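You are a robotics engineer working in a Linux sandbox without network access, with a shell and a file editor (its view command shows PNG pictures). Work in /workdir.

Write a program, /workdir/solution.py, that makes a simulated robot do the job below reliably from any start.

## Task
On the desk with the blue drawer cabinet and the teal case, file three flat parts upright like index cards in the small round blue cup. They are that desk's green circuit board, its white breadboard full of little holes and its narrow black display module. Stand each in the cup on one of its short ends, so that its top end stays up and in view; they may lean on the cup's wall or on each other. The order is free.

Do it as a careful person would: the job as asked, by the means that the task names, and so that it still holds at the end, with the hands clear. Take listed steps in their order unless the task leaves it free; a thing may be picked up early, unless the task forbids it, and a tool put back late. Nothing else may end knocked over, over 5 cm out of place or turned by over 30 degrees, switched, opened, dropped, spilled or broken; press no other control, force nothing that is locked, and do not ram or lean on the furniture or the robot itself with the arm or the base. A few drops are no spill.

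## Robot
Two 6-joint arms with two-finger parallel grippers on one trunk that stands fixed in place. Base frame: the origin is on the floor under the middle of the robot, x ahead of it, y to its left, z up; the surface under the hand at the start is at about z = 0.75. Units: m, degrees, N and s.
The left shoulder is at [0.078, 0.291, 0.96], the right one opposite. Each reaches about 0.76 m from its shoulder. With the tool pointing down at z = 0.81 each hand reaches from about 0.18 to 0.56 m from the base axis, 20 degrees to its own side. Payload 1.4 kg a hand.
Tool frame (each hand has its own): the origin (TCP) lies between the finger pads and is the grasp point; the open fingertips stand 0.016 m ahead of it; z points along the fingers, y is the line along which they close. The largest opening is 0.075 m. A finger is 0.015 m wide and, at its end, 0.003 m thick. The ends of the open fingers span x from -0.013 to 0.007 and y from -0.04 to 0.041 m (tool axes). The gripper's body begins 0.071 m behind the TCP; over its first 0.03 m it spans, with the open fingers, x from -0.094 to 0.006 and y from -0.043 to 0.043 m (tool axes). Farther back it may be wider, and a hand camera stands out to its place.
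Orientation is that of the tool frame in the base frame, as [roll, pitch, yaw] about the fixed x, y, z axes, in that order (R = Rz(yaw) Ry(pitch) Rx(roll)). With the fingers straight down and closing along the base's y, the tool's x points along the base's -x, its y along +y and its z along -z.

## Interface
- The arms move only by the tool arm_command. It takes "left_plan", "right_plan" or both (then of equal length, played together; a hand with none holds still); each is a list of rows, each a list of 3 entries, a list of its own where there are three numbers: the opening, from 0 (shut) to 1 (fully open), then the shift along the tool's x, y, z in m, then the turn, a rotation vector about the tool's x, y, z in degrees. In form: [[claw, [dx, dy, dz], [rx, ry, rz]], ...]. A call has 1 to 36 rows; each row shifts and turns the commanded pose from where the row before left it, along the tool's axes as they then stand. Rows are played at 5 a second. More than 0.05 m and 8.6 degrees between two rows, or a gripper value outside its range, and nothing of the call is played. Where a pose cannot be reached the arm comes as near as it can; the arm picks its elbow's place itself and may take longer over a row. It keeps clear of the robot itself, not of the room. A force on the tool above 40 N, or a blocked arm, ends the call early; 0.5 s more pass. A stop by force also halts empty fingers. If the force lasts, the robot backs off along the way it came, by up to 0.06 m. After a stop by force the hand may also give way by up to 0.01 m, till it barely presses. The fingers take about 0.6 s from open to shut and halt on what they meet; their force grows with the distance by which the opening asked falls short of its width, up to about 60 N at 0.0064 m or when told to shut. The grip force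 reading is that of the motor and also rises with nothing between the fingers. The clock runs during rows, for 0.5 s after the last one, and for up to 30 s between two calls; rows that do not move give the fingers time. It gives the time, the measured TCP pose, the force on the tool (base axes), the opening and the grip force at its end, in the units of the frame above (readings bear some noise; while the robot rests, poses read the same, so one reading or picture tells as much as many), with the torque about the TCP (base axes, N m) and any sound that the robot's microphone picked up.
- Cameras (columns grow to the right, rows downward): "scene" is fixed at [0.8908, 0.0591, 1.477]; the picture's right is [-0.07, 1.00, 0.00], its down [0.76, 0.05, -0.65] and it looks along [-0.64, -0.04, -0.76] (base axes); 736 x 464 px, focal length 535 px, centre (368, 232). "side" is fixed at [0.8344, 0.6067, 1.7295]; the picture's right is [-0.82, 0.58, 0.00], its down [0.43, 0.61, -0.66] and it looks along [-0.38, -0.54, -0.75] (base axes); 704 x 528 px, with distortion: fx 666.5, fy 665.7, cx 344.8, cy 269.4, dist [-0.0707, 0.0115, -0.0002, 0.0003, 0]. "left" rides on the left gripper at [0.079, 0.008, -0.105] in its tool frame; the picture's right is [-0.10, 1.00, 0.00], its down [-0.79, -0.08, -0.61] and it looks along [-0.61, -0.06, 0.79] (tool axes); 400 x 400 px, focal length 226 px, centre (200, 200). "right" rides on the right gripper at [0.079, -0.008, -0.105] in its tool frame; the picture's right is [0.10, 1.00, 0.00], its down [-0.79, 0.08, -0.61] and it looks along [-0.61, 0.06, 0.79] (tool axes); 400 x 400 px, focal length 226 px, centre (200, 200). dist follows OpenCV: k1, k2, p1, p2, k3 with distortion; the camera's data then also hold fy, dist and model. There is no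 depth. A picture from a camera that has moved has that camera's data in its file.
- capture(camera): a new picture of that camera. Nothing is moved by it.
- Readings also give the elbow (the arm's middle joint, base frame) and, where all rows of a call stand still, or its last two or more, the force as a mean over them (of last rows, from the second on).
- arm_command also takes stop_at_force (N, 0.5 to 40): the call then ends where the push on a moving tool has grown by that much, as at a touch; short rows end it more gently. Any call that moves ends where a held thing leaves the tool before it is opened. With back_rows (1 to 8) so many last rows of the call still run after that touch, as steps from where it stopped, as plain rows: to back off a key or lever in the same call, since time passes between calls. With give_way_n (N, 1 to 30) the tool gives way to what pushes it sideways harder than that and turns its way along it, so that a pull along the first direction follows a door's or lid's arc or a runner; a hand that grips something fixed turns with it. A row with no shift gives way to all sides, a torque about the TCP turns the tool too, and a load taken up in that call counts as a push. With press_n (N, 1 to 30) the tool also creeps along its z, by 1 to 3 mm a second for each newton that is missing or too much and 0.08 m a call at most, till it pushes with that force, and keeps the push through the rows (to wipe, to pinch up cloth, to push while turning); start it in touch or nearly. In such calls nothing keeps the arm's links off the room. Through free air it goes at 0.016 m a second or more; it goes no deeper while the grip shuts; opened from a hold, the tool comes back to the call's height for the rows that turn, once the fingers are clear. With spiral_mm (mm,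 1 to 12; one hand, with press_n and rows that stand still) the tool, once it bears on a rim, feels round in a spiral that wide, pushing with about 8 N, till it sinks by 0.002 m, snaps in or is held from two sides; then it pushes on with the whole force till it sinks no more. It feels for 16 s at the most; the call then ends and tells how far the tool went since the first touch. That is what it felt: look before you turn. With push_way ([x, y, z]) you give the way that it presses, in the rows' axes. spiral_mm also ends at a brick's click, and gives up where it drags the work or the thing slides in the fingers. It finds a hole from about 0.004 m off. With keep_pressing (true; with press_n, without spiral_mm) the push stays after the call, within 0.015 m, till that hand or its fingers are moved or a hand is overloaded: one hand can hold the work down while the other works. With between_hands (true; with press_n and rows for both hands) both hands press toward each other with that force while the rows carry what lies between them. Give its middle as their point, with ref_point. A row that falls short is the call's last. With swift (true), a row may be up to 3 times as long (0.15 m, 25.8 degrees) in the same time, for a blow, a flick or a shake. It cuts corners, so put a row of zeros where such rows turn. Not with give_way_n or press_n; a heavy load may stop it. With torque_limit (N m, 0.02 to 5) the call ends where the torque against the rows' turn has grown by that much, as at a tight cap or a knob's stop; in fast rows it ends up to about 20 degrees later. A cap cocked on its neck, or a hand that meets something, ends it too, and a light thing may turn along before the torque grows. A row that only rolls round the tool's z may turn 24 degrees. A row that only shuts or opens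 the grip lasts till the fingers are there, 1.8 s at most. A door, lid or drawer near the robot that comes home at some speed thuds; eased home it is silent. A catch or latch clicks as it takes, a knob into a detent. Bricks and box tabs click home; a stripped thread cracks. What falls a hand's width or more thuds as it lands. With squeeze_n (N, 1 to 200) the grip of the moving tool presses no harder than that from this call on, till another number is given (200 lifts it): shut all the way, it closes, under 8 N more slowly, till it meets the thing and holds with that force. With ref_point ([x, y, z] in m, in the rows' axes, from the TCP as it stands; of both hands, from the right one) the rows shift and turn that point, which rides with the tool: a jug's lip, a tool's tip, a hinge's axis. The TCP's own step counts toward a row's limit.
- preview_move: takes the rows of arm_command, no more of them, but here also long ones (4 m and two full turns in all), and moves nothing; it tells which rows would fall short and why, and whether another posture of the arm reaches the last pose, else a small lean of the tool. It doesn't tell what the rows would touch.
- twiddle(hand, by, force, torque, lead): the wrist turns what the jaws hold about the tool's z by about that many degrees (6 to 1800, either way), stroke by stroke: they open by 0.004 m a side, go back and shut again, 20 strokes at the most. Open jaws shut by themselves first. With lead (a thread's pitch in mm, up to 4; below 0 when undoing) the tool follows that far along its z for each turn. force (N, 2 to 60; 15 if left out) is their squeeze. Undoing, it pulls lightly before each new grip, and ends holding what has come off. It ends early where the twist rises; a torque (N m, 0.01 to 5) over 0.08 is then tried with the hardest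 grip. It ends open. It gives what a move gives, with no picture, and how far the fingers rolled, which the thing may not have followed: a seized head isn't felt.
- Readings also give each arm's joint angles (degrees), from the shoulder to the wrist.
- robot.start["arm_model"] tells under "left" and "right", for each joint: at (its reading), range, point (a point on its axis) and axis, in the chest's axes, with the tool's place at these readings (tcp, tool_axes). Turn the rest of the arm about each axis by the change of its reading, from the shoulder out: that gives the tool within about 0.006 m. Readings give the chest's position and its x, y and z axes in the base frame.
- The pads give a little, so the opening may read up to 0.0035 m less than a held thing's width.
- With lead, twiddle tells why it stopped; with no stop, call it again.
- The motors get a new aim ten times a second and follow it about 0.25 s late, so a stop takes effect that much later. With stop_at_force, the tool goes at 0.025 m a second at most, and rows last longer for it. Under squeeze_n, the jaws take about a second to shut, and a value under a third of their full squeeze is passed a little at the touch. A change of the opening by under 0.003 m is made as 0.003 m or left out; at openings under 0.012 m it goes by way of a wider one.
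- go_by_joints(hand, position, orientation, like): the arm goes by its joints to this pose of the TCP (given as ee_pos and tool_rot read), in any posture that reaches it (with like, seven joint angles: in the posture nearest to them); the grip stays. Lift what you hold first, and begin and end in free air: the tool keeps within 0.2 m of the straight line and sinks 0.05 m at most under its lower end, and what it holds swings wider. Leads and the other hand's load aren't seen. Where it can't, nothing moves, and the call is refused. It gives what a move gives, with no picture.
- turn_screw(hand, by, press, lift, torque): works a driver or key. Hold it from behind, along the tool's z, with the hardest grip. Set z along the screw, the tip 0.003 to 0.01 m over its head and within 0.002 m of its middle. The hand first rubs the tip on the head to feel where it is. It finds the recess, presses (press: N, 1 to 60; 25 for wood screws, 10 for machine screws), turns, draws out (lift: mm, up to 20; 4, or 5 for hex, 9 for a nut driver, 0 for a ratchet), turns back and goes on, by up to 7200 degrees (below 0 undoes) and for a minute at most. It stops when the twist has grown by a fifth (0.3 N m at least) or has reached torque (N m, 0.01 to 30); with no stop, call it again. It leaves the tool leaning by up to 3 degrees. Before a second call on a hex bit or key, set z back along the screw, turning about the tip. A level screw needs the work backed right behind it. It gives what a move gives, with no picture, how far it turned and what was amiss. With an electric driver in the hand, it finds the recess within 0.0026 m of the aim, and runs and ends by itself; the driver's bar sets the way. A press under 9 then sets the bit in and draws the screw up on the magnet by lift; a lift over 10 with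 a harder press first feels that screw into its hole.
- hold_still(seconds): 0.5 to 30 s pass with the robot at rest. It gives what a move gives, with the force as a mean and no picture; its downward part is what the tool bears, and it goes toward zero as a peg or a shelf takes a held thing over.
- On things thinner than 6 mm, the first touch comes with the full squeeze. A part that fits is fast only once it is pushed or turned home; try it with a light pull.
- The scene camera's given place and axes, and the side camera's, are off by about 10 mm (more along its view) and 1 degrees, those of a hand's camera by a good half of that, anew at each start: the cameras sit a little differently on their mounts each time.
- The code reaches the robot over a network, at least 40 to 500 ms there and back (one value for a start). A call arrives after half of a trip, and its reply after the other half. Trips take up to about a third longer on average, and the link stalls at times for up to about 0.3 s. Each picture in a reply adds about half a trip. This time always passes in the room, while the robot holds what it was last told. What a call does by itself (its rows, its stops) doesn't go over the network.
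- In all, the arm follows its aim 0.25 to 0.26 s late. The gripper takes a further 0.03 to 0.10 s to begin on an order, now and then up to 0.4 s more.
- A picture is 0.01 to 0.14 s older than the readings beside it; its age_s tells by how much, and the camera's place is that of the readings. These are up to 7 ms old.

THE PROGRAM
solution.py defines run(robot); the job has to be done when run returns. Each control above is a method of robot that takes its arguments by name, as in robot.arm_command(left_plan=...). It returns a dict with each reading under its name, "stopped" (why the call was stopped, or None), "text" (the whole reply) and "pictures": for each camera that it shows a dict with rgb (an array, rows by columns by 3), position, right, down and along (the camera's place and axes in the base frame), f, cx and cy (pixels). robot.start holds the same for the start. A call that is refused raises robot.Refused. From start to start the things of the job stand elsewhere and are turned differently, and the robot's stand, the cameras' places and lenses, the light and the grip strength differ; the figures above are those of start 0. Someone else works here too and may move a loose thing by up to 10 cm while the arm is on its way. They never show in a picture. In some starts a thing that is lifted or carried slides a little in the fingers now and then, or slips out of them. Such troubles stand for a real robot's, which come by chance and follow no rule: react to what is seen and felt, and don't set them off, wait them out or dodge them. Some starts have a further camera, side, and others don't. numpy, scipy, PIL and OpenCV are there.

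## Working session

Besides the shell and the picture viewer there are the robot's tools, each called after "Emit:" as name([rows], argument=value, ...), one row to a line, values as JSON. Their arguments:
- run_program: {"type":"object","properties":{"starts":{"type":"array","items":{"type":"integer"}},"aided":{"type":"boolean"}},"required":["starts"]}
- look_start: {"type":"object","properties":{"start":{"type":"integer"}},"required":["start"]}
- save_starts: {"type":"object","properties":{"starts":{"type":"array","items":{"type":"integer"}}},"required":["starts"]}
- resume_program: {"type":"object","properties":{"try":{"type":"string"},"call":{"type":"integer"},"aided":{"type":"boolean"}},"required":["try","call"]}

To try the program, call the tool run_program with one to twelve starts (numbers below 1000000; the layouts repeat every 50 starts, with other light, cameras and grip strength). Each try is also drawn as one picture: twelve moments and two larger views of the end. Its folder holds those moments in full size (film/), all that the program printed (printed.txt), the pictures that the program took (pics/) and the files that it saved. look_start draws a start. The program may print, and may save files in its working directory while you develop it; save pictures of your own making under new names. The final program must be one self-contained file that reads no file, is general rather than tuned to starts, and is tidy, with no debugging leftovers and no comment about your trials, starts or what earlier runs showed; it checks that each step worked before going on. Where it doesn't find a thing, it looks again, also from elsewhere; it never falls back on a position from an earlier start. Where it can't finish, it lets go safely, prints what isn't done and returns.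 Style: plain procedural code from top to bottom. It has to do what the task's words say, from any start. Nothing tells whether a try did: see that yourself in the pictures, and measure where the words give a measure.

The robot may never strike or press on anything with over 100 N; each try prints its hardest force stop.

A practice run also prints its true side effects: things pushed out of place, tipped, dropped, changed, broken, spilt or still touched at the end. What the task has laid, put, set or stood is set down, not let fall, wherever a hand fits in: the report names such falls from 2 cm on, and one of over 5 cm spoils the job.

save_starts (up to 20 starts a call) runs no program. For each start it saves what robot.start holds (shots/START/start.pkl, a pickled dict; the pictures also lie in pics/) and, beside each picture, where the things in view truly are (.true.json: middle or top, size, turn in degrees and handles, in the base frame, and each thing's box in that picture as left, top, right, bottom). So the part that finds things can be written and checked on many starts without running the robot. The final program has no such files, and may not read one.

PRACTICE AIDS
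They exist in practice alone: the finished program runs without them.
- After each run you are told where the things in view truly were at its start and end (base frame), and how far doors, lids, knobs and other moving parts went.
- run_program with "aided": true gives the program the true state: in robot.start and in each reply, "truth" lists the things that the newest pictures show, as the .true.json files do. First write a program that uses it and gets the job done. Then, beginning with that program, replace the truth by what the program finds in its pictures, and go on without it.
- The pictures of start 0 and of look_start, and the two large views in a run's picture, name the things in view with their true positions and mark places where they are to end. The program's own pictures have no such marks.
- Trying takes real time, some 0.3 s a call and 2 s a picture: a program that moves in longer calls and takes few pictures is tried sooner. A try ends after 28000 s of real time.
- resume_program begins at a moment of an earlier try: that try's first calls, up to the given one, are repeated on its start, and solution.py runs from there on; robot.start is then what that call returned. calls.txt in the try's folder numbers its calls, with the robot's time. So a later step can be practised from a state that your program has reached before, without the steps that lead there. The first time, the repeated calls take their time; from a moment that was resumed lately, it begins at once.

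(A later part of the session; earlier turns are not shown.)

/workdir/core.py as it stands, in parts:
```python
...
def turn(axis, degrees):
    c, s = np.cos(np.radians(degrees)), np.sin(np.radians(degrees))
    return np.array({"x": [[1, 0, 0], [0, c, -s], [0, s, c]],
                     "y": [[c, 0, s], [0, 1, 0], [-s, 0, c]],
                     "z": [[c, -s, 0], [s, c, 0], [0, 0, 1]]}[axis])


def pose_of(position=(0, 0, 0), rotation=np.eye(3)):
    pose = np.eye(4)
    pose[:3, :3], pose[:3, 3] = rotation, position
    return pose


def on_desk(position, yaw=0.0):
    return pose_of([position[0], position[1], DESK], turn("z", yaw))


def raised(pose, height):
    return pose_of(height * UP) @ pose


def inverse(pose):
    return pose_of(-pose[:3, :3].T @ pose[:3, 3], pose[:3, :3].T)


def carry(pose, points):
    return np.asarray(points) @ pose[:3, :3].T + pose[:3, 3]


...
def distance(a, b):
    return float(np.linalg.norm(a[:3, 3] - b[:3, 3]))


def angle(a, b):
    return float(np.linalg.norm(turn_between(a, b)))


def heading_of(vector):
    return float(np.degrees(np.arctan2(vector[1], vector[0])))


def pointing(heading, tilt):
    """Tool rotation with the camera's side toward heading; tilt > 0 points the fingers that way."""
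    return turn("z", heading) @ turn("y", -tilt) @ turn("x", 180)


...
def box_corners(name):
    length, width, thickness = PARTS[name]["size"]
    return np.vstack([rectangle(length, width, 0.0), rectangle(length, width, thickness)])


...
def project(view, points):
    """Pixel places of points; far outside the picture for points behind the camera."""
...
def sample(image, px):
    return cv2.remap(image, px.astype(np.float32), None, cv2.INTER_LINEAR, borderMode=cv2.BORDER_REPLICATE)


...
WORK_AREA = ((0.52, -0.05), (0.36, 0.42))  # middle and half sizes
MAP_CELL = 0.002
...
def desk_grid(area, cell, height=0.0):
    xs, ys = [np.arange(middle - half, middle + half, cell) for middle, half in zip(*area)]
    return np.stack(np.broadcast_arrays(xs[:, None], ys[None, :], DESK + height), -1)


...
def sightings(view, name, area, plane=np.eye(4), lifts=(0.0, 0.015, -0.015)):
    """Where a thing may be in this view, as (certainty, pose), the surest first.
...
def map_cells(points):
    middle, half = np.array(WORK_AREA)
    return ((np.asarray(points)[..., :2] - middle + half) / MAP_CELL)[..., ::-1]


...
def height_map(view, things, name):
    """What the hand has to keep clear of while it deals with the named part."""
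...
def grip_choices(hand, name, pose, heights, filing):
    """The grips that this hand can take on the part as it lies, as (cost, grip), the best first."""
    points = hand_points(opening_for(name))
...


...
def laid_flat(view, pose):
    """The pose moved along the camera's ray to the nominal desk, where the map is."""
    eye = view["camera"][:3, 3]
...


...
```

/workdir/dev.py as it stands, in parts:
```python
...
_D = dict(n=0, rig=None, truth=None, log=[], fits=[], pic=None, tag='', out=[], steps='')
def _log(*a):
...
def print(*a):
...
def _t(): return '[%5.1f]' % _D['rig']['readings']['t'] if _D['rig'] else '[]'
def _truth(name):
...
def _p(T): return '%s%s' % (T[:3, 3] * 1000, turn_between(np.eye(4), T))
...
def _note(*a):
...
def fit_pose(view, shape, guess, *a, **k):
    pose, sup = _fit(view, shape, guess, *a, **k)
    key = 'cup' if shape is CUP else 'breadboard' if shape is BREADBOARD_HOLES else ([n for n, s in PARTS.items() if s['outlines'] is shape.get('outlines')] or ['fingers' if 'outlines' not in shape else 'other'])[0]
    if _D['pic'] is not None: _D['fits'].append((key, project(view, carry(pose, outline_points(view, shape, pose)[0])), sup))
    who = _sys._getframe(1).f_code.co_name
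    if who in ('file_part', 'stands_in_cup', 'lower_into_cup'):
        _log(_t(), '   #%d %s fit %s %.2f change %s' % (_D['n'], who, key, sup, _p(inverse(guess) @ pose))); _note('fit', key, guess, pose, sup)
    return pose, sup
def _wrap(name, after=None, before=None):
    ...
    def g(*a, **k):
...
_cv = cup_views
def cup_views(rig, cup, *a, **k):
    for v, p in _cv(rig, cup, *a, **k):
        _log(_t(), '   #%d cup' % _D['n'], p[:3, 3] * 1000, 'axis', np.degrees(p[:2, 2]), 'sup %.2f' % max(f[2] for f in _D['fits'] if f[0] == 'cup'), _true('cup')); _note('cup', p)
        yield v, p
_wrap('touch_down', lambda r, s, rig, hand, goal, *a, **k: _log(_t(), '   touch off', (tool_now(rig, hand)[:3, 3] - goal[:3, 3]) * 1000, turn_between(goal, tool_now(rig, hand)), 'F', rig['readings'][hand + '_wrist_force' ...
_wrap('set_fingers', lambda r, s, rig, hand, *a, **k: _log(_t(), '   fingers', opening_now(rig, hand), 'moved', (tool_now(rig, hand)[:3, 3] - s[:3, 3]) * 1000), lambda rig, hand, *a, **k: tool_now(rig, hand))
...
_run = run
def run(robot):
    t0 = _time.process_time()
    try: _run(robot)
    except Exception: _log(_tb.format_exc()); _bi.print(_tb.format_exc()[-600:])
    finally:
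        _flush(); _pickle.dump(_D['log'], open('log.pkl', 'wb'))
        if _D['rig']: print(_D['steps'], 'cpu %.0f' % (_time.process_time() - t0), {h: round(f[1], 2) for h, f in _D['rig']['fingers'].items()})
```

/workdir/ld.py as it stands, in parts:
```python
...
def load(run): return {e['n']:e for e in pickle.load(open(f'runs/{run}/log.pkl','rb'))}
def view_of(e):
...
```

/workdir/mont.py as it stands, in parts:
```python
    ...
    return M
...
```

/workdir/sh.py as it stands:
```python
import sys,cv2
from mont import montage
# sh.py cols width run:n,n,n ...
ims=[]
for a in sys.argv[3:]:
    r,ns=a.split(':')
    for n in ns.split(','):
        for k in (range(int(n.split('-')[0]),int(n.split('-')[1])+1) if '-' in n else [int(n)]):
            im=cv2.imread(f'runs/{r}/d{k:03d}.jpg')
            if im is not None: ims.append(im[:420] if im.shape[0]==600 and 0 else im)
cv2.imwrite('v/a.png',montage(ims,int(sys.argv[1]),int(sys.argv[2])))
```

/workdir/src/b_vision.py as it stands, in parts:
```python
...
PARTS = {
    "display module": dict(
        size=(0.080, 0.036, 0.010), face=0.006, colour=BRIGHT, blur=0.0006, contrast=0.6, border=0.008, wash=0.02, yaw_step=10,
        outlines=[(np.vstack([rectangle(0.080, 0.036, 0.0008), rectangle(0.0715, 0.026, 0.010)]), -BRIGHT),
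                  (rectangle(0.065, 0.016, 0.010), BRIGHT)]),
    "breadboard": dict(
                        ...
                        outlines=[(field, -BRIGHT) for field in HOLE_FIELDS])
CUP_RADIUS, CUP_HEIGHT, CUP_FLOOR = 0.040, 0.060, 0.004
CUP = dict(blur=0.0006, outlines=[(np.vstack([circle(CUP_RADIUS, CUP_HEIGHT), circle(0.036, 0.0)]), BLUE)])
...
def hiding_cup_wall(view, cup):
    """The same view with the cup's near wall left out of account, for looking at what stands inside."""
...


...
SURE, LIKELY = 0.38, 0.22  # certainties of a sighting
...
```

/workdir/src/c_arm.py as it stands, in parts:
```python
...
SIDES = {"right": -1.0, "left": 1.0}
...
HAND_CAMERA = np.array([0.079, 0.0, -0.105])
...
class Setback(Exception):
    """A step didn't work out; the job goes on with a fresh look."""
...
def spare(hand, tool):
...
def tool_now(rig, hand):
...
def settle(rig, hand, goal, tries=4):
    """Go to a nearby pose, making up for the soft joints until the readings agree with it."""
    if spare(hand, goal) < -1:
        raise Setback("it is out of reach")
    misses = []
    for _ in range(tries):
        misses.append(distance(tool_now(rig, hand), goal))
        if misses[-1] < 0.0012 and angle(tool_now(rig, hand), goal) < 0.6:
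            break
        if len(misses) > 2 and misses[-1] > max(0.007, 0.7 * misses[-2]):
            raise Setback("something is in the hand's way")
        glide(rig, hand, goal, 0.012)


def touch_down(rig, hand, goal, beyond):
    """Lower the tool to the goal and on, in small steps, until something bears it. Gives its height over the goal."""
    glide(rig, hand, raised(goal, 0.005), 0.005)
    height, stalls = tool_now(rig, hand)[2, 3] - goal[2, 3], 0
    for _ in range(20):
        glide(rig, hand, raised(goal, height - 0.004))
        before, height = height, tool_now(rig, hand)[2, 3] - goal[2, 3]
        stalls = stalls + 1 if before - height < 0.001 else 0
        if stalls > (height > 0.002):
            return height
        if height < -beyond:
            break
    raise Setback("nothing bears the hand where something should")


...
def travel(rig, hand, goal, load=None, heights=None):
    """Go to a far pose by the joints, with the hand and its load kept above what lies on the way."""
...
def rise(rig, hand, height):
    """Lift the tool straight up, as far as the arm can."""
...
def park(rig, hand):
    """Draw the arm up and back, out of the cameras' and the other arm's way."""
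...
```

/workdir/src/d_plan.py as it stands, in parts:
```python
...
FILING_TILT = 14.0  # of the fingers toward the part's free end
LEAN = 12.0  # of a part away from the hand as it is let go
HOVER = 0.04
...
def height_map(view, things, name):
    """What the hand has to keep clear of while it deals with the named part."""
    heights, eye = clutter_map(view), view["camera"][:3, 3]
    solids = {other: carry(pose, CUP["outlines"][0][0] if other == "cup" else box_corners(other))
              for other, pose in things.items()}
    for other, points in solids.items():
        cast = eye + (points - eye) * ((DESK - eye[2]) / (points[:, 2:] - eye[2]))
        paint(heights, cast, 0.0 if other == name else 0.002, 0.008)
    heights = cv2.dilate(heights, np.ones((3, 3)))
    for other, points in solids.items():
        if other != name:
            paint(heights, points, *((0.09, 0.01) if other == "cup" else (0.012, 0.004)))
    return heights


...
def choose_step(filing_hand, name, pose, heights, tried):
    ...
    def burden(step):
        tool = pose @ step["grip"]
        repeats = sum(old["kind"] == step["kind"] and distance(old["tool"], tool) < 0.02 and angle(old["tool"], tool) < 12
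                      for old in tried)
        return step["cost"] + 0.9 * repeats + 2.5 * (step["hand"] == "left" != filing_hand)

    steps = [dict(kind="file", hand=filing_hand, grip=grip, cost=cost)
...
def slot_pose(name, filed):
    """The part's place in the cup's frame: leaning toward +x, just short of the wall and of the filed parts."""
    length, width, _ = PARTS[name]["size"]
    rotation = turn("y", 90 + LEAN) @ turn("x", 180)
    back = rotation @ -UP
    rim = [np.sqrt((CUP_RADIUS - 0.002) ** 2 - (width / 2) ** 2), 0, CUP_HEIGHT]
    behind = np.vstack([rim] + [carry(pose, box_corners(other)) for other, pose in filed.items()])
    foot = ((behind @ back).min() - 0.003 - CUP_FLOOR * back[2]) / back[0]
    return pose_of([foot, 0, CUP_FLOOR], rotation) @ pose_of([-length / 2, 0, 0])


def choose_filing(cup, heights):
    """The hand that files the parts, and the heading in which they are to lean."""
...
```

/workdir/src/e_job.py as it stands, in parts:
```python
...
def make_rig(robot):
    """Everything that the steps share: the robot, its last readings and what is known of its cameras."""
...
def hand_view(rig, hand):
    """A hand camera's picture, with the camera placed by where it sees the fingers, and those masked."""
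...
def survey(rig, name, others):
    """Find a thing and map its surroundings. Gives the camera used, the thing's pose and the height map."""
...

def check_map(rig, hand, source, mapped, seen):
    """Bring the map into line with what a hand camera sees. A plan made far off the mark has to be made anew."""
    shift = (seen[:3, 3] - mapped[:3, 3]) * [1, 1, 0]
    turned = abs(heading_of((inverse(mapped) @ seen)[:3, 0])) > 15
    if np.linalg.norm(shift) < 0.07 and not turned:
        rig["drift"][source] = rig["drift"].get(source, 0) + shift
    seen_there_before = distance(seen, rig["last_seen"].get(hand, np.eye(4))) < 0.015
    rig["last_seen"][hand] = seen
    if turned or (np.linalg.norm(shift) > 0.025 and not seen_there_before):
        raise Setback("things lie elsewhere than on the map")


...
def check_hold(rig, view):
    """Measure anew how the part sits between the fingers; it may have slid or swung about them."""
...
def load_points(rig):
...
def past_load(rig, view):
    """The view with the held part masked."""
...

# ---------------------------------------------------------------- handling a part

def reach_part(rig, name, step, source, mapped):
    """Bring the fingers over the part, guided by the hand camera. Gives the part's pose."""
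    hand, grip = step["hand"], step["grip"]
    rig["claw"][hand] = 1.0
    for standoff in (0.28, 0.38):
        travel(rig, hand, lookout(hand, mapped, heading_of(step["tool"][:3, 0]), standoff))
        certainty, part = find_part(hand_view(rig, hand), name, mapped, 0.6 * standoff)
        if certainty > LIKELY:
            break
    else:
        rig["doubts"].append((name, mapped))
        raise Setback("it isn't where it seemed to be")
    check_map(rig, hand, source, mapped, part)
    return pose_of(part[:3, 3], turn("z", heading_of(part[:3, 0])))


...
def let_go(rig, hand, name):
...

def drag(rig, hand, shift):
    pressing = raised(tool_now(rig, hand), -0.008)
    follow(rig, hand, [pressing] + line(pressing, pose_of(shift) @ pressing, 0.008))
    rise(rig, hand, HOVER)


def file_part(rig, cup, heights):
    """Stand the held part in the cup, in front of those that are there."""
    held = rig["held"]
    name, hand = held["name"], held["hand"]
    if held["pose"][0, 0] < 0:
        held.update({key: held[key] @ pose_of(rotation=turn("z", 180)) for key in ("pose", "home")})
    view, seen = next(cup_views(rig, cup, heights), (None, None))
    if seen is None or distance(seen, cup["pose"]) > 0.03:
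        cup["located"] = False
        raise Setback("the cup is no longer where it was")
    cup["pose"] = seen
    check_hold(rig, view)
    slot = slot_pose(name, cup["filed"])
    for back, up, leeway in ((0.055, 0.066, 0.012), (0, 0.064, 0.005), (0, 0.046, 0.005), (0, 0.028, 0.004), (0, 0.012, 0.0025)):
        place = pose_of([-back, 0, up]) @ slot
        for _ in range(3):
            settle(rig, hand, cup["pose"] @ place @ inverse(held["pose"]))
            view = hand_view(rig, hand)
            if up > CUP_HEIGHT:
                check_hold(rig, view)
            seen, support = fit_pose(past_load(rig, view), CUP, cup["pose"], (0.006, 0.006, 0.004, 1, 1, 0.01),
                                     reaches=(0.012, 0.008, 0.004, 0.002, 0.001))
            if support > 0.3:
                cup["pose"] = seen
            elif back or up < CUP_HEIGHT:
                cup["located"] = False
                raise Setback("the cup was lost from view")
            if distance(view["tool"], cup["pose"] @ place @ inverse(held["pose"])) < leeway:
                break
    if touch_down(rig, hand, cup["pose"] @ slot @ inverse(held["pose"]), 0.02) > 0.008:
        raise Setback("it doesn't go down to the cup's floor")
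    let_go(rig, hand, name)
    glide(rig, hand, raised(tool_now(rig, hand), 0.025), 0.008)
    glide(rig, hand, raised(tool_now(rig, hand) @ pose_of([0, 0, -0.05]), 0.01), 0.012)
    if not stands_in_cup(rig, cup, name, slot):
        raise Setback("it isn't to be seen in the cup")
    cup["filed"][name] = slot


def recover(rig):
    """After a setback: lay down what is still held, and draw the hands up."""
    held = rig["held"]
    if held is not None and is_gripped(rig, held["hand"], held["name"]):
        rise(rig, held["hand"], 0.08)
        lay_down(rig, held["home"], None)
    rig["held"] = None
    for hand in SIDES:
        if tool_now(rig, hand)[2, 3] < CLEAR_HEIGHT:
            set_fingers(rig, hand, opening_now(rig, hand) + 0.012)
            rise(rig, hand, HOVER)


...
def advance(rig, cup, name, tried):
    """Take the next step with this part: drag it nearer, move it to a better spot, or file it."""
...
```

```bash
cd /workdir && cut -c1-150 runs/008_start0/log.txt | tail -n +151 | grep -v "find \|fingers"; echo; grep -v "find \|fingers" runs/008_start18/log.txt | cut -c1-150 | sed -n '5,200p' | grep -v "hold change"
```

```text
[730.7] survey #85 circuit board scene [359.  -2.] 167 TRUE [0.359, -0.007, 0.755] yaw 165.0 tilt 0
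STEP file right 0.0 q [ 60.  39. 108.  29. -13. 107.] lean 14 to 
[760.1]    touch off [-0.6 -1.3  2.2] [-0.8  0.5 -0.2] F [-3.0, -0.9, 7.9]
[765.7]    #92 hold change [ 0.8 -0.2 -2.8][-0.7  0.4 -0.1] sup 0.76 w 0.0451 tip [19.7  0.2  5.1]
!! [770.0] #92 circuit board: the right arm was stopped: stopped in row 14 (right hand): the held thing left the tool; the commanded pose is now the m
[782.9] survey #93 circuit board scene [398.  99.] 140 TRUE [0.399, 0.09, 0.755] yaw 138.0 tilt 0
STEP drag right 2.3 q [56. 48. 93. 14. -3. 84.] lean 25 to [378.  76.]
[815.3]    touch off [2.4 2.7 6.6] [0.7 0.1 0. ] F [0.2, -0.7, 2.4]
[834.2] survey #98 circuit board scene [377.  73.] 141 TRUE [0.38, 0.064, 0.755] yaw 140.0 tilt 0
STEP file right 0.0 q [ 37.  69.  49.  65.  14. -75.] lean 14 to 
[858.8]    touch off [-0.1  1.1  2.5] [-0.2  0.2 -0.3] F [3.0, 1.0, 0.7]
[864.2]    #103 hold change [ 0.7  0.1 -2.6][0.7 0.  0.2] sup 0.88 w 0.0451 tip [-21.3   0.1   4.7]
[871.0]    #104 cup [554.3 175.9 759.8] axis [-2.3 -1.3] sup 0.77 TRUE [0.553, 0.164, 0.78] yaw -6.0 tilt 0
[871.0]    #104 hold change [-0.1  0.1 -0.2][-0.  -0.6 -0.2] sup 0.96 w 0.0451 tip [-21.1  -0.1   5.1]
!! [874.6] #104 circuit board: something is in the hand's way
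[884.5]    #105 hold change [ 0.  -0.1  0. ][0.2 0.3 0.1] sup 0.90 w 0.0451 tip [-21.2   0.    5. ]
[892.4]    touch off [-1.2  1.6 -4.4] [-0.1  0.6  0.1] F [8.6, 4.7, 2.4]
[914.1] survey #106 circuit board scene [378.  71.] 141 TRUE [0.378, 0.065, 0.755] yaw 140.0 tilt 0
STEP file right 0.5 q [ 63.  66.  55.  62. -14.  78.] lean 14 to 
[943.7]    touch off [1.8 1.6 1.7] [ 0.8  0.5 -0.1] F [-0.4, 2.9, 4.3]
[949.5]    #112 hold change [-1.7  1.7 -2.2][-0.6  3.2 -3.6] sup 0.88 w 0.0455 tip [22.  -0.4  5.6]
[956.4]    #113 cup [556.8 173.3 759.7] axis [-2.4 -1.3] sup 0.74 TRUE [0.553, 0.164, 0.78] yaw -6.0 tilt 0
[956.4]    #113 hold change [ 0.   0.  -0.3][-0.3  0.7  0. ] sup 0.87 w 0.0455 tip [-22.1   0.4   5.6]
[962.1]    #114 hold change [-0.1  0.1 -0.1][-0.5  0.5  0.2] sup 0.87 w 0.0455 tip [-22.1   0.3   5.6]
[962.1]    #114 file_part fit cup 0.77 change [-2.9 -1.3  1.5][-0.4  0.1  0. ]
[967.3]    #115 hold change [-0.2  0.2  0.5][-1.2 -1.5  0.8] sup 0.87 w 0.0455 tip [-21.8   0.3   5.6]
[967.3]    #115 file_part fit cup 0.61 change [-0.6  3.4 -0.9][ 0.6  0.5 -0. ]
[969.8]    #116 file_part fit cup 0.90 change [-0.4  0.3 -0.3][ 0.3 -0.4  0. ]
[972.1]    #117 file_part fit cup 0.82 change [-0.3 -1.   0.6][-0.  -0.2  0. ]
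[973.5]    #118 file_part fit cup 0.87 change [-0.  -0.9  0.4][ 0.1 -0.3  0. ]
[976.9]    touch off [0.3 0.5 0.4] [-0.1 -0.5 -0. ] F [-2.0, -1.3, 1.9]
[987.0]    #119 cup [554.3 176.  760. ] axis [-2.1 -0.9] sup 0.76 TRUE [0.553, 0.164, 0.78] yaw -6.0 tilt 0
[987.0]    #119 stands_in_cup fit circuit board 0.72 change [ 0.8 -2.4  0.5][ 0.1  0.4 -0.8]
[987.0] FILED breadboard TRUE [0.562, 0.177, 0.796] yaw -126.0 tilt 82 circuit board TRUE [0.553, 0.166, 0.789] yaw 44.0 tilt 90
!! [995.9] #119 not filed: ['display module']
!! [995.9] #119  d:m d:m d:d d:m d:f d:f b:f b:f c:m c:f c:f c:d c:f c:f cpu 63 {'right': 0.75, 'left': 0.46}

[ 35.3] survey #3 cup scene [340. 199.] 4 TRUE [0.331, 0.182, 0.78] yaw 40.0 tilt 0
filing ('right', 60.71461217262595) 0
[ 46.7]    #4 cup [339.2 197.9 764. ] axis [-4.1 -1.3] sup 0.96 TRUE [0.331, 0.182, 0.78] yaw 40.0 tilt 0
[ 57.1] survey #5 display module scene [406.   6.] 146 TRUE [0.397, -0.01, 0.755] yaw -34.0 tilt 0
STEP file right 0.0 q [ 29.  70.  48.  69.  12. -62.] lean 14 to 
[ 88.8]    touch off [0.5 0.7 0.1] [-0.3 -0.2 -0. ] F [-1.5, -2.1, 1.9]
[106.4]    #11 cup [339.8 198.2 764.4] axis [-3.9 -1.7] sup 0.94 TRUE [0.331, 0.182, 0.78] yaw 40.0 tilt 0
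[110.8]    #12 file_part fit cup 0.83 change [-6.9 -6.6 -2.6][-0.1  0.3 -0. ]
[114.8]    #13 file_part fit cup 0.64 change [-1.9  1.3 -0.4][-0.1  0.8 -0. ]
[120.7]    #14 file_part fit cup 0.93 change [0.3 1.8 0.2][ 0.1 -0.  -0. ]
[126.4]    #15 file_part fit cup 0.85 change [ 0.3  2.1 -0.4][ 0.2 -1.   0. ]
[129.6]    #16 file_part fit cup 0.96 change [-0.4  0.   0.3][ 0.1  0.1 -0. ]
[134.0]    touch off [ 0.2  2.2 -0.8] [ 0.1 -1.  -0. ] F [-3.6, -7.0, 5.2]
[144.5]    #17 cup [339.2 198.7 765.2] axis [-3.8 -1. ] sup 0.86 TRUE [0.332, 0.183, 0.78] yaw 40.0 tilt 0
[144.5]    #17 stands_in_cup fit display module 0.94 change [-0.6 -0.5 -2.7][-1.   0.6 -0.3]
[144.5] FILED display module TRUE [0.343, 0.203, 0.794] yaw 61.0 tilt 79
[154.9] survey #18 breadboard scene [ 319. -232.] 114 TRUE [0.316, -0.231, 0.754] yaw -67.0 tilt 0
STEP drag right 2.1 q [ 15.  27. 122.  31.   0.  -0.] lean 0 to [ 311. -261.]
[185.2]    touch off [ 0.1  0.2 -3.4] [-0.  -0.1  0.1] F [-2.1, -0.5, 6.2]
[201.8] survey #22 breadboard scene [ 313. -253.] 113 TRUE [0.31, -0.247, 0.754] yaw -67.0 tilt 0
STEP drag right 2.1 q [ 11.  26. 124.  30.   0.  -0.] lean 0 to [ 303. -281.]
[234.5]    touch off [ 0.  -0.4 -3.3] [ 0.1 -0.1  0.1] F [-0.7, -0.7, 6.2]
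[252.8] survey #26 breadboard scene [ 305. -267.] 112 TRUE [0.304, -0.262, 0.754] yaw -68.0 tilt 0
STEP drag right 2.5 q [  8.   8. 149.   2.   0.   0.] lean 20 to [ 294. -295.]
[284.3]    touch off [-0.3  1.  -3.2] [-0.1  0.1 -0.1] F [-0.8, -0.6, 8.3]
[285.8]    TEXT right hand out of reach, approached as far as the arm can: row 3 (row 3: the arm would meet the robot's body; short by 0.008 m and 0.0
[300.7] survey #30 breadboard scene [ 305. -268.] 112 TRUE [0.304, -0.262, 0.754] yaw -68.0 tilt 0
STEP drag right 2.6 q [ -9.   5. 164. -14.   7. -75.] lean 25 to [ 294. -295.]
[331.4]    touch off [ 6.4  1.1 -2. ] [-1.6  0.4  0. ] F [-2.8, 0.2, 4.2]
[352.2] survey #34 breadboard scene [ 302. -289.] 111 TRUE [0.306, -0.285, 0.754] yaw -69.0 tilt 0
STEP drag right 2.3 q [  3.  23. 128.  28.   0.   0.] lean 0 to [ 288. -316.]
[376.6]    touch off [ 0.9  0.2 -3.1] [-0.3 -0.2  0. ] F [-1.1, 0.8, 5.0]
[395.2] survey #38 breadboard scene [ 296. -310.] 111 TRUE [0.296, -0.304, 0.754] yaw -69.0 tilt 0
STEP drag right 2.7 q [ -2.  22. 130.  28.   0.   0.] lean 0 to [ 280. -335.]
[418.6]    touch off [-1.3  0.  -3.2] [0.1 0.5 0. ] F [-3.2, -0.3, 6.2]
[437.5] survey #42 breadboard scene [ 288. -324.] 110 TRUE [0.289, -0.317, 0.754] yaw -70.0 tilt 0
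STEP file right 3.0 q [ 25.  15. 151.  15. -14.  85.] lean 14 to 
[471.5]    touch off [-0.5 -0.4 -1. ] [-0.2  0.3 -0. ] F [-2.8, -0.1, 10.9]
[488.1]    #49 cup [339.5 199.  764.6] axis [-4.  -1.3] sup 0.87 TRUE [0.332, 0.183, 0.78] yaw 40.0 tilt 0
[495.2]    #50 file_part fit cup 0.26 change [ 1.1 -4.7 -0.4][ 0.  0. -0.]
!! [495.2] #50 breadboard: the cup was lost from view
[519.7]    touch off [ 0.2 -2.2 -4.6] [-0.1  1.  -0.1] F [-2.9, 1.1, 10.3]
[539.5] survey #52 cup scene [338. 187.] 3 TRUE [0.332, 0.183, 0.78] yaw 40.0 tilt 0
[551.4]    #53 cup [338.9 198.7 764.5] axis [-3.9 -0.9] sup 0.85 TRUE [0.332, 0.183, 0.78] yaw 40.0 tilt 0
[561.6] survey #54 circuit board scene [296. -21.] 38 TRUE [0.288, -0.036, 0.755] yaw 37.0 tilt 0
STEP file right 0.0 q [47. 64. 59. 70.  2. -9.] lean 14 to 
[589.2]    touch off [ 0.1 -0.3  1.2] [-0.   0.1  0.1] F [-7.2, -7.2, 3.7]
[605.5]    #60 cup [340.1 198.3 764.4] axis [-3.8 -1.2] sup 0.83 TRUE [0.332, 0.183, 0.78] yaw 40.0 tilt 0
[612.4]    #61 file_part fit cup 0.87 change [-5.4 -6.1 -2.6][-0.2 -0.2  0. ]
[616.3]    #62 file_part fit cup 0.67 change [-1.3  1.3 -0.7][ 0.   0.5 -0. ]
[622.0]    #63 file_part fit cup 0.86 change [-0.6  2.7  0.2][ 0.4 -0.4  0. ]
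[624.1]    #64 file_part fit cup 0.95 change [0.3 0.5 0.8][ 0.1 -0.7 -0. ]
[627.4]    #65 file_part fit cup 0.79 change [-1.6  0.7  0.1][0.1 1.2 0. ]
[631.8]    touch off [1.4 2.8 0.3] [ 0.2 -0.7  0. ] F [-0.1, -0.4, 2.6]
[642.0]    #66 cup [338.7 198.5 765.2] axis [-4.1 -1.4] sup 0.86 TRUE [0.331, 0.182, 0.78] yaw 40.0 tilt 0
[642.0]    #66 stands_in_cup fit circuit board 0.29 change [ 0.7  2.1 -0.4][ 0.2 -0.1  1.3]
[642.0]    #66 stands_in_cup fit circuit board 0.32 change [ 0.2  2.5 -2.5][ 0.2 -0.7  1.8]
[642.0]    #66 stands_in_cup fit circuit board 0.30 change [ 0.5  2.  -0.2][-0.1  0.   1.7]
[646.1]    #67 cup [339.2 187.6 756. ] axis [-3.6  1.4] sup 0.87 TRUE [0.331, 0.182, 0.78] yaw 40.0 tilt 0
[646.1]    #67 stands_in_cup fit circuit board 0.37 change [-2.6 -0.5 -1.2][ 0.1 -0.4  1.4]
[646.1]    #67 stands_in_cup fit circuit board 0.24 change [ 0.9 -0.9  0.2][-0.3  0.1  0.4]
[646.1]    #67 stands_in_cup fit circuit board 0.28 change [ 0.7 -1.2 -3.5][ 0.5 -0.9 -0.1]
[651.2]    #68 cup [341.9 200.9 765.9] axis [-3.6 -0.8] sup 0.82 TRUE [0.331, 0.182, 0.78] yaw 40.0 tilt 0
[651.2]    #68 stands_in_cup fit circuit board 0.56 change [1.1 1.7 1.1][-0.4  0.2  1.4]
[651.2] FILED display module TRUE [0.343, 0.203, 0.794] yaw 60.0 tilt 80 circuit board TRUE [0.327, 0.174, 0.787] yaw -121.0 tilt 119
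!! [661.1] #68 not filed: ['breadboard']
!! [661.1] #68  d:f b:d b:d b:d b:d b:d b:d b:f c:f cpu 47 {'right': 0.73, 'left': 0.66}
```

```bash
cd /workdir && python sh.py 5 384 008_start18:50,61,64-66 008_start0:62,63,34,47,119 && OMP_NUM_THREADS=1 python - <<'E'
from ld import *
L=load('008_start18')
for n in (63,64,65,66):
    e=L[n]; print(n,[(t['name'][:7],t['centre'],t.get('yaw'),t.get('tilt')) for t in e['truth'] if t['name'] in('sorting cup','display module') or (t['name']=='controller board' and t['centre'][1]>-0.3)], e['r']['right_ee_pos'])
e=L[18]; v=view_of(e); v['camera'][:2,3]+=[-0.008,0.0]
P=laid_flat(v,sightings(v,'breadboard',WORK_AREA)[0][1]); H=height_map(v,{'breadboard':P},'breadboard'); print(P[:2,3]*1000)
print([round(c,1) for c,g in grip_choices('right','breadboard',P,H,True)],[round(c,1) for c,g in grip_choices('right','breadboard',P,H,False)])
im=cv2.applyColorMap(np.uint8(np.sqrt(H/0.03).clip(0,1)*255),cv2.COLORMAP_JET); cv2.polylines(im,[map_cells(carry(P,box_corners('breadboard')[:4])).astype(np.int32)],True,(255,255,255))
rgb=sample(v['rgb'],project(v,desk_grid(WORK_AREA,MAP_CELL)))[...,::-1].astype(np.uint8)
cv2.imwrite('v/b.png',cv2.resize(np.hstack([rgb,im]),None,fx=1.4,fy=1.4))
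E
```

```text
63 [('control', [0.338, 0.188, 0.833], 64.0, 81), ('display', [0.343, 0.203, 0.794], 61.0, 79), ('sorting', [0.332, 0.183, 0.78], 40.0, 0)] [0.3342, 0.1891, 0.8783]
64 [('control', [0.335, 0.19, 0.817], 61.0, 82), ('display', [0.343, 0.203, 0.794], 61.0, 79), ('sorting', [0.332, 0.183, 0.78], 40.0, 0)] [0.3325, 0.19, 0.8622]
65 [('control', [0.336, 0.191, 0.801], 61.0, 83), ('display', [0.343, 0.203, 0.794], 61.0, 79), ('sorting', [0.332, 0.183, 0.78], 40.0, 0)] [0.3328, 0.1904, 0.8462]
66 [('control', [0.327, 0.174, 0.787], -121.0, 119), ('display', [0.343, 0.203, 0.794], 60.0, 80), ('sorting', [0.331, 0.182, 0.78], 40.0, 0)] [0.2328, 0.1246, 0.8688]
[ 325.1 -250.8]
[np.float64(3.0), np.float64(3.0), np.float64(3.2), np.float64(3.2), np.float64(3.2), np.float64(3.2)] [np.float64(2.9), np.float64(2.9), np.float64(3.1), np.float64(3.1), np.float64(3.2), np.float64(3.2), np.float64(3.2), np.float64(3.2), np.float64(3.2), np.float64(3.2), np.float64(3.3), np.float64(3.4), np.float64(3.4), np.float64(3.4), np.float64(3.4), np.float64(3.4), np.float64(3.5), np.float64(3.5), np.float64(3.5), np.float64(3.5), np.float64(3.6), np.float64(3.6), np.float64(3.6), np.float64(3.7), np.float64(3.7), np.float64(3.8)]
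```

View /workdir/v/a.png

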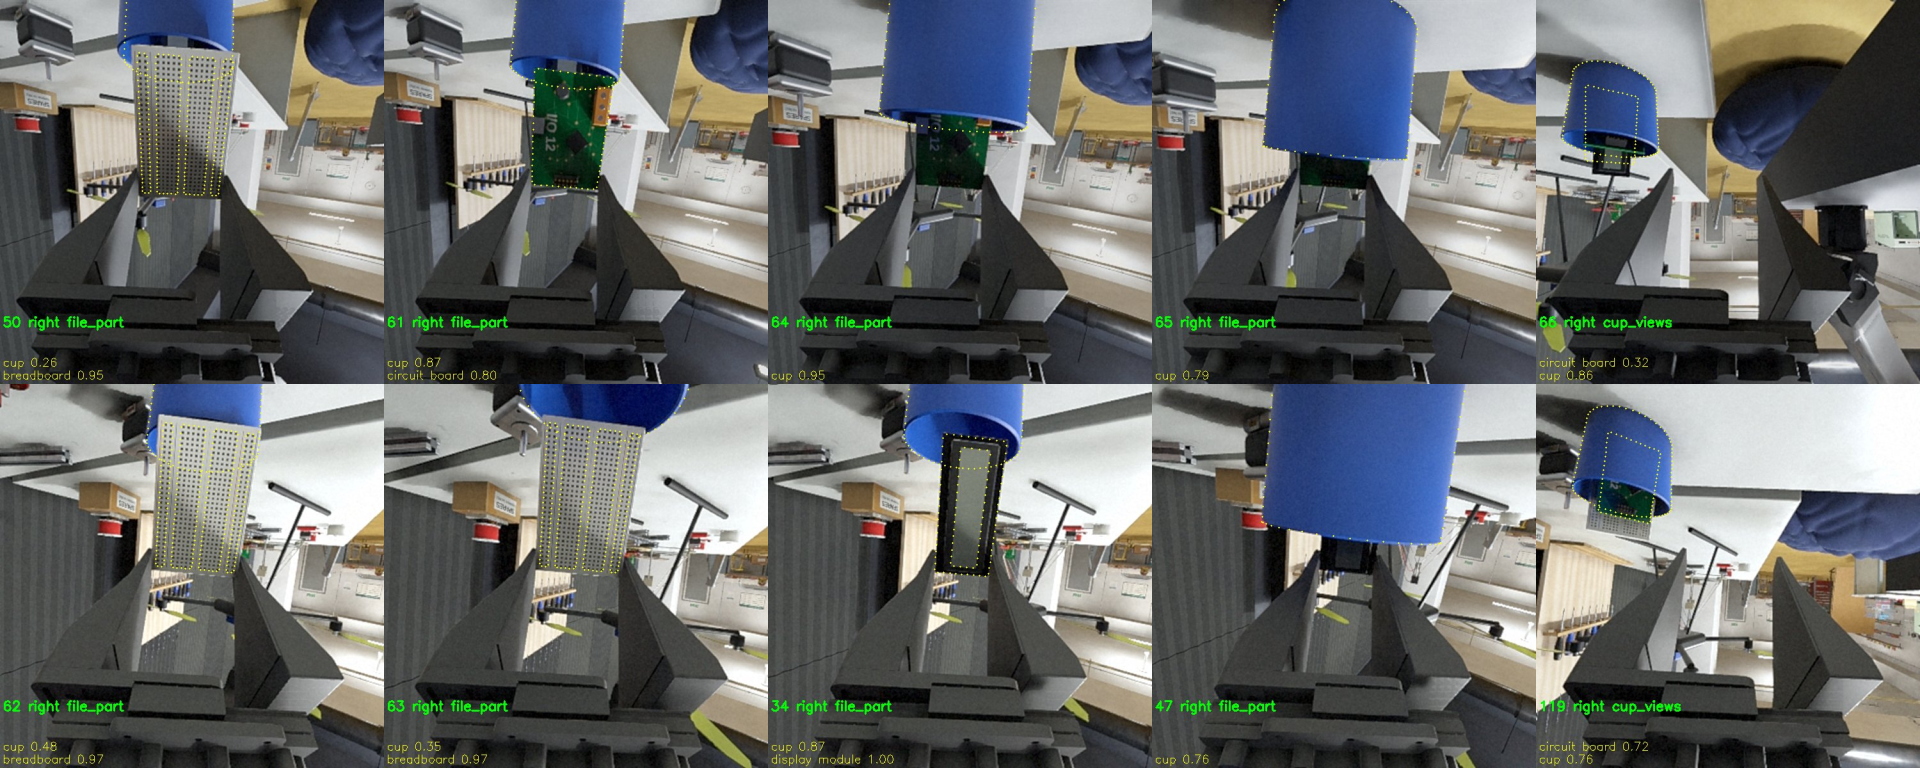

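View /workdir/v/b.png

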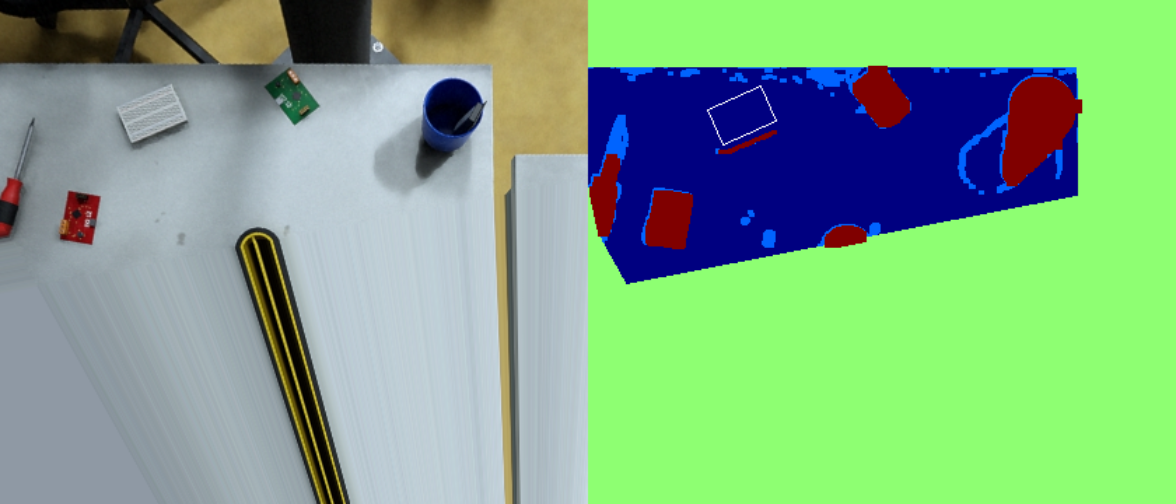

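```bash
cd /workdir && python - <<'E'
def sub(f,a,b):
    s=open(f).read(); assert s.count(a)==1,(f,a,s.count(a)); open(f,'w').write(s.replace(a,b))
def between(f,a,b,new):
    s=open(f).read(); i=s.index(a); j=s.index(b,i) if b else len(s); open(f,'w').write(s[:i]+new+s[j:])
sub('src/b_vision.py','CUP_RADIUS, CUP_HEIGHT, CUP_FLOOR = 0.040, 0.060, 0.004','CUP_RADIUS, CUP_BORE, CUP_HEIGHT, CUP_FLOOR = 0.040, 0.0357, 0.060, 0.004')
sub('src/d_plan.py','LEAN = 12.0','LEAN = 16.0')
sub('src/d_plan.py','(CUP_RADIUS - 0.002) ** 2','CUP_BORE ** 2')
sub('src/d_plan.py','.min() - 0.003 - CUP_FLOOR','.min() - 0.0015 - CUP_FLOOR')
sub('src/d_plan.py','''    heights = cv2.dilate(heights, np.ones((3, 3)))
''','''    without_slivers = cv2.morphologyEx(heights, cv2.MORPH_OPEN, np.ones((6, 6)))
    heights = cv2.dilate(np.maximum(without_slivers, np.minimum(heights, 0.0015)), np.ones((3, 3)))
''')
sub('src/d_plan.py','''        repeats = sum(old["kind"] == step["kind"] and distance(old["tool"], tool) < 0.02 and angle(old["tool"], tool) < 12
                      for old in tried)
        return step["cost"] + 0.9 * repeats + 2.5 * (step["hand"] == "left" != filing_hand)
''','''        alike = [old["tool"] for old in tried if old["kind"] == step["kind"]]
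        repeats = sum(distance(old, tool) < 0.02 and angle(old, tool) < 12 for old in alike)
        detours = 0 if step["kind"] == "file" else len(alike)
        return step["cost"] + 0.7 * repeats + 0.3 * detours + 2.5 * (step["hand"] == "left" != filing_hand)
''')
between('src/c_arm.py','    misses = []\n','def touch_down','''    heights = []
    for _ in range(tries):
        tool = tool_now(rig, hand)
        if distance(tool, goal) < 0.0012 and angle(tool, goal) < 0.6:
            break
        heights.append(tool[2, 3] - goal[2, 3])
        if len(heights) > 2 and min(heights[-3:]) > 0.009:
            raise Setback("something is in the hand's way")
        glide(rig, hand, goal, 0.012)


''')
f='src/e_job.py'
between(f,'def cup_views','# ---------------------------------------------------------------- handling','''def cup_views(rig, cup):
    """Look at the cup from the filing side, from one place after another. Gives each view that shows it, and its pose."""
    hand, way = cup["hand"], cup["way"]
    rig["claw"][hand] = 1.0
    for aside, back in ((0, 0.2), (25, 0.22), (-25, 0.22), (0, 0.3)):
        eye = on_desk(cup["pose"][:2, 3], way) @ [-back, 0, 0.7 * back, 1]
        rotation = pointing(way + 180 + aside, -50)
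        tool = pose_of(eye[:3] - rotation @ HAND_CAMERA, rotation)
        if spare(hand, tool) > 1:
            travel(rig, hand, tool)
            view = hand_view(rig, hand)
            found = sightings(view, "cup", (cup["pose"][:2, 3], (0.15, 0.15)))
            if found and found[0][0] > LIKELY + 0.05:
                yield view, found[0][1] @ pose_of(rotation=turn("z", way - heading_of(found[0][1][:3, 0])))


def locate_cup(rig, cup):
    """Find the cup and settle by which hand and from which side it is to be filled."""
    source, mapped, heights = survey(rig, "cup", [name for name in PARTS if name not in cup["filed"]])
    if not cup["filed"]:
        cup["hand"], cup["way"] = choose_filing(mapped, heights)
    cup["pose"] = mapped = on_desk(mapped[:2, 3], cup["way"])
    for _, cup["pose"] in cup_views(rig, cup):
        check_map(rig, cup["hand"], source, mapped, cup["pose"], 0.05)
        cup["located"] = True
        return
    rig["doubts"].append(("cup", mapped))
    raise Setback("the cup isn't where it seemed to be")


def track_cup(rig, cup, view):
    """Correct the cup's pose from a close view. Tells whether the view bears it out."""
    view, fits = past_load(rig, view), []
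    for shift in ((0, 0, 0), (0, 0.009, 0), (0, -0.009, 0), (0.009, 0, 0), (-0.009, 0, 0)):
        fits.append(fit_pose(view, CUP, cup["pose"], (0.006, 0.006, 0.003, 1, 1, 0.01), cup["pose"] @ pose_of(shift)))
        if fits[-1][1] > 0.7:
            break
    pose, support = max(fits, key=lambda fit: fit[1])
    if support > 0.3:
        cup["pose"] = pose
    return support > 0.3


def shows_in_cup(view, cup_pose, name, slot):
    """Whether the part's top end shows in the cup, about where it was put."""
    view = hiding_cup_wall(view, cup_pose)
    guesses = [cup_pose @ slot @ pose_of(rotation=turn("y", -lean)) for lean in (2, 8, -4)]
    return any(fit_pose(view, PARTS[name], guess, (0.003, 0.005, 0.005, 6, 4, 4))[1] > 0.45 for guess in guesses)


''')
sub(f,'def check_map(rig, hand, source, mapped, seen):','def check_map(rig, hand, source, mapped, seen, leeway):')
sub(f,'np.linalg.norm(shift) > 0.025 and','np.linalg.norm(shift) > leeway and')
sub(f,'check_map(rig, hand, source, mapped, part)','check_map(rig, hand, source, mapped, part, 0.025)')
between(f,'def drag(','def file_part','''def drag(rig, hand, shift):
    """Press on the part with the shut fingers and draw it along."""
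    goal = tool_now(rig, hand)[:2, 3] + shift[:2]
    glide(rig, hand, raised(tool_now(rig, hand), -0.008))
    for _ in range(2):
        tool = tool_now(rig, hand)
        glide(rig, hand, pose_of([*(goal - tool[:2, 3]), 0]) @ tool, 0.008)
    rise(rig, hand, HOVER)


''')
between(f,'    view, seen = next(cup_views','def recover','''    slot = slot_pose(name, cup["filed"])

    def tool_for(back, up):
        return cup["pose"] @ pose_of([-back, 0, up]) @ slot @ inverse(held["pose"])

    travel(rig, hand, tool_for(*WAY_IN[0][:2]), load_points(rig), heights)
    for back, up, leeway in WAY_IN:
        for _ in range(3):
            settle(rig, hand, tool_for(back, up), tries=2 if back else 4)
            view = hand_view(rig, hand)
            if up > CUP_HEIGHT:
                check_hold(rig, view)
            if not track_cup(rig, cup, view) and (back or up < CUP_HEIGHT):
                cup["located"] = False
                raise Setback("the cup is no longer where it was")
            if distance(view["tool"], tool_for(back, up)) < leeway:
                break
    if touch_down(rig, hand, tool_for(0, 0), 0.02) > 0.008:
        raise Setback("it doesn't go down to the cup's floor")
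    let_go(rig, hand, name)
    glide(rig, hand, raised(tool_now(rig, hand), 0.025), 0.008)
    glide(rig, hand, raised(tool_now(rig, hand) @ pose_of([0, 0, -0.06]), 0.01), 0.012)
    view = hand_view(rig, hand)
    if not (track_cup(rig, cup, view) and shows_in_cup(view, cup["pose"], name, slot)
            or any(shows_in_cup(view, pose, name, slot) for view, pose in cup_views(rig, cup))):
        raise Setback("it isn't to be seen in the cup")
    cup["filed"][name] = slot


''')
sub(f,'''# ---------------------------------------------------------------- handling a part
''','''# ---------------------------------------------------------------- handling a part

# Stops on the way into the cup: how far short of its place and how high over it the part is, and the leeway there.
WAY_IN = [(0.055, 0.072, 0.015), (0, 0.064, 0.005), (0, 0.046, 0.005), (0, 0.028, 0.004), (0, 0.012, 0.003)]

''')
between(f,'def run(robot)',None,'''def run(robot):
    rig = make_rig(robot)
    cup = dict(located=False, filed={})
    unsettled = False
    for name in PARTS:
        tried = []
        for _ in range(10):
            try:
                if unsettled:
                    recover(rig)
                unsettled = False
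                if not cup["located"]:
                    locate_cup(rig, cup)
                advance(rig, cup, name, tried)
            except Setback as setback:
                print(f"{name}: {setback}")
                unsettled = True
            if name in cup["filed"]:
                break
    recover(rig)
    for hand in SIDES:
        park(rig, hand)
    print("not filed:", [name for name in PARTS if name not in cup["filed"]])
''')
sub('dev.py',"if who in ('file_part', 'stands_in_cup', 'lower_into_cup'):","if key != 'cup' and _sys._getframe(2).f_code.co_name == 'shows_in_cup':")
sub('dev.py',"_wrap('touch_down'","""def _track(r, s, rig, cup, view):
    h = rig['held']; rel = '' if h is None else 'lean %.1f' % np.degrees(np.arcsin(abs((inverse(cup['pose']) @ view['tool'] @ h['pose'])[2, 2])))
    t = h and _truth(h['name'])
    _log(_t(), '   #%d track %.2f' % (_D['n'], max(f[2] for f in _D['fits'] if f[0] == 'cup')), _p(inverse(s) @ cup['pose']), rel, 'true %d' % (90 - t['tilt']) if t else ''); _note('track', s, cup['pose'])
_wrap('track_cup', _track, lambda rig, cup, view: cup['pose'])
_gl = glide
def glide(rig, hand, goal, *a, **k):
    b = (tool_now(rig, hand)[:3, 3] - goal[:3, 3]) * 1000
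    _gl(rig, hand, goal, *a, **k)
    open('glides.txt', 'a').write('%s #%d %s %s -> %s F %s\\n' % (_t(), _D['n'], _sys._getframe(1).f_code.co_name, b, (tool_now(rig, hand)[:3, 3] - goal[:3, 3]) * 1000, rig['readings'][hand + '_wrist_force']))
_wrap('touch_down'""")
E
./build.sh dev; OMP_NUM_THREADS=1 python - <<'E'
from ld import *
L=load('008_start18')
e=L[50]; v=view_of(e); g=[c for c in e['calls'] if c[0]=='fit'][0][2]; cup=dict(pose=g)
print(track_cup(dict(held=e['held']),cup,v),(cup['pose'][:3,3]-g[:3,3])*1000, (inverse(g)@cup['pose'])[:3,3]*1000)
E
OMP_NUM_THREADS=1 timeout 550 python e5.py 0 40 2>&1 | cut -c1-150
```

```text
True [ 3.1 -7.3 -2.3] [-5.  -6.2 -2.3]
 0 right 0 | Mr2.5(38,24) Fr0.0 | Fr0.0 | Mr2.0(27,10) Fr0.0 1s
 1 right 0 | Dr7.6(56,15) Mr3.0(38,24) Fr0.0 | Mr3.2(27,33) Fr0.0 | Mr2.3(14,23) Fr0.0 1s
 2 right 0 | Mr1.9(0,12) Fr0.0 | Fr0.0 | Mr1.8(14,1) Fr0.0 1s
 3 right 0 | Fr0.0 | Fr0.0 | Fr0.0 0s
 4 right 0 | Dr2.4(25,6) Fr0.0 | Fr0.2 | Mr1.9(14,9) Fr0.0 1s
 5 right 0 | Dr4.5(40,6) Mr2.5(38,18) Fr0.0 | Mr3.0(14,16) Fr0.0 | Mr2.5(27,12) Fr0.0 1s
 6 right 0 | Mr2.2(38,19) Fr0.0 | Fr0.2 | Dr5.2(40,15) Mr1.9(14,11) Fr0.0 1s
 7 right 0 | Mr1.6(0,1) Fr0.0 | Fr0.2 | Mr2.6(0,20) Fr0.0 1s
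 8 right 0 | Fr0.5 | Fr0.0 | Fr0.8 0s
 9 right 0 | Mr2.1(14,10) Fr0.0 | Fr0.0 | Fr0.0 0s
10 left 0 | Mr1.9(14,16) Fl0.0 | Mr2.1(0,24) Fl0.0 | Fl0.0 1s
11 right 0 | Dr4.7(50,15) Fr1.5 | Fr0.0 | Mr2.1(27,25) Fr0.0 1s
12 left 36 | Dr2.8(25,15) Fl0.2 | Mr2.0(14,25) Fl0.0 | Mr2.7(38,19) Fl0.0 1s
13 right 0 | Fr0.0 | Fr0.8 | Fr0.0 0s
14 right 0 | Mr2.1(14,9) Fr0.0 | Fr0.2 | Fr0.8 1s
15 right 0 | Fr0.1 | Mr1.7(0,7) Fr0.0 | Mr1.6(0,2) Fr0.0 1s
16 right 0 | Fr0.2 | Fr0.2 | Mr1.9(14,5) Fr0.0 1s
17 right 0 | Fr0.0 | Fr1.0 | Mr2.2(27,13) Fr0.0 0s
18 right 0 | Fr0.0 | Fr0.0 | Fr0.0 0s
19 right 0 | Mr2.3(27,17) Fr0.0 | Fr0.4 | Fr0.0 0s
20 right 0 | Dr22.3(50,2) Dr15.2(56,12) Dr9.0(40,15) Fr2.6 | Mr1.8(14,7) Fr0.0 | Mr2.2(27,10) Fr0.0 2s
21 right 0 | Fr0.0 | Fr0.0 | Mr2.0(27,4) Fr0.0 1s
22 right 0 | Mr2.0(27,13) Fr0.0 | Mr1.9(0,5) Fr0.0 | Mr2.7(38,34) Fr0.0 1s
23 right 0 | Dl4.5(25,3) Ml3.4(38,23) Fr0.0 | Dr4.3(40,11) Fr0.8 | Mr2.7(27,3) Fr0.0 2s
24 right 0 | Mr2.1(27,26) Fr0.0 | Fr0.0 | Fr0.8 0s
25 right 0 | Mr2.4(38,26) Fr0.0 | Mr1.6(0,2) Fr0.0 | Fr0.0 1s
26 right 0 | Mr2.1(27,20) Fr0.0 | Fr0.0 | Mr1.7(0,0) Fr0.0 1s
27 right 0 | Fr0.0 | Fr0.0 | Mr1.8(0,3) Fr0.0 0s
28 right 0 | Fr0.0 | Mr2.2(0,6) Fr0.0 | Mr2.8(38,15) Fr0.0 1s
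29 right 0 | Dr10.2(40,5) Mr5.9(38,16) Fr0.0 | Dr2.4(25,5) Fr0.0 | Dr3.1(25,9) Fr0.2 2s
30 right 0 | Fr1.0 | Fr0.0 | Mr2.2(27,27) Fr0.0 0s
31 right 0 | Fr0.0 | Fr0.0 | Fr0.2 0s
32 right 0 | Mr2.2(27,19) Fr0.0 | Fr0.7 | Mr5.5(38,24) Fr0.0 1s
33 right 0 | Mr2.7(38,22) Fr0.0 | Mr2.5(27,11) Fr0.0 | Ml9.2(38,20) Fr0.0 1s
Traceback (most recent call last):
  File "/workdir/e5.py", line 11, in <module>
    hand,way=choose_filing(th['cup'],height_map(v,th,'cup')); out=f'{i:2d} {hand} {way-bearing(hand,th["cup"]):.0f}'
             ~~~~~~~~~~~~~^^^^^^^^^^^^^^^^^^^^^^^^^^^^^^^^^^
  File "/workdir/core.py", line 783, in choose_filing
    raise Setback("the cup is out of reach")
core.Setback: the cup is out of reach
```

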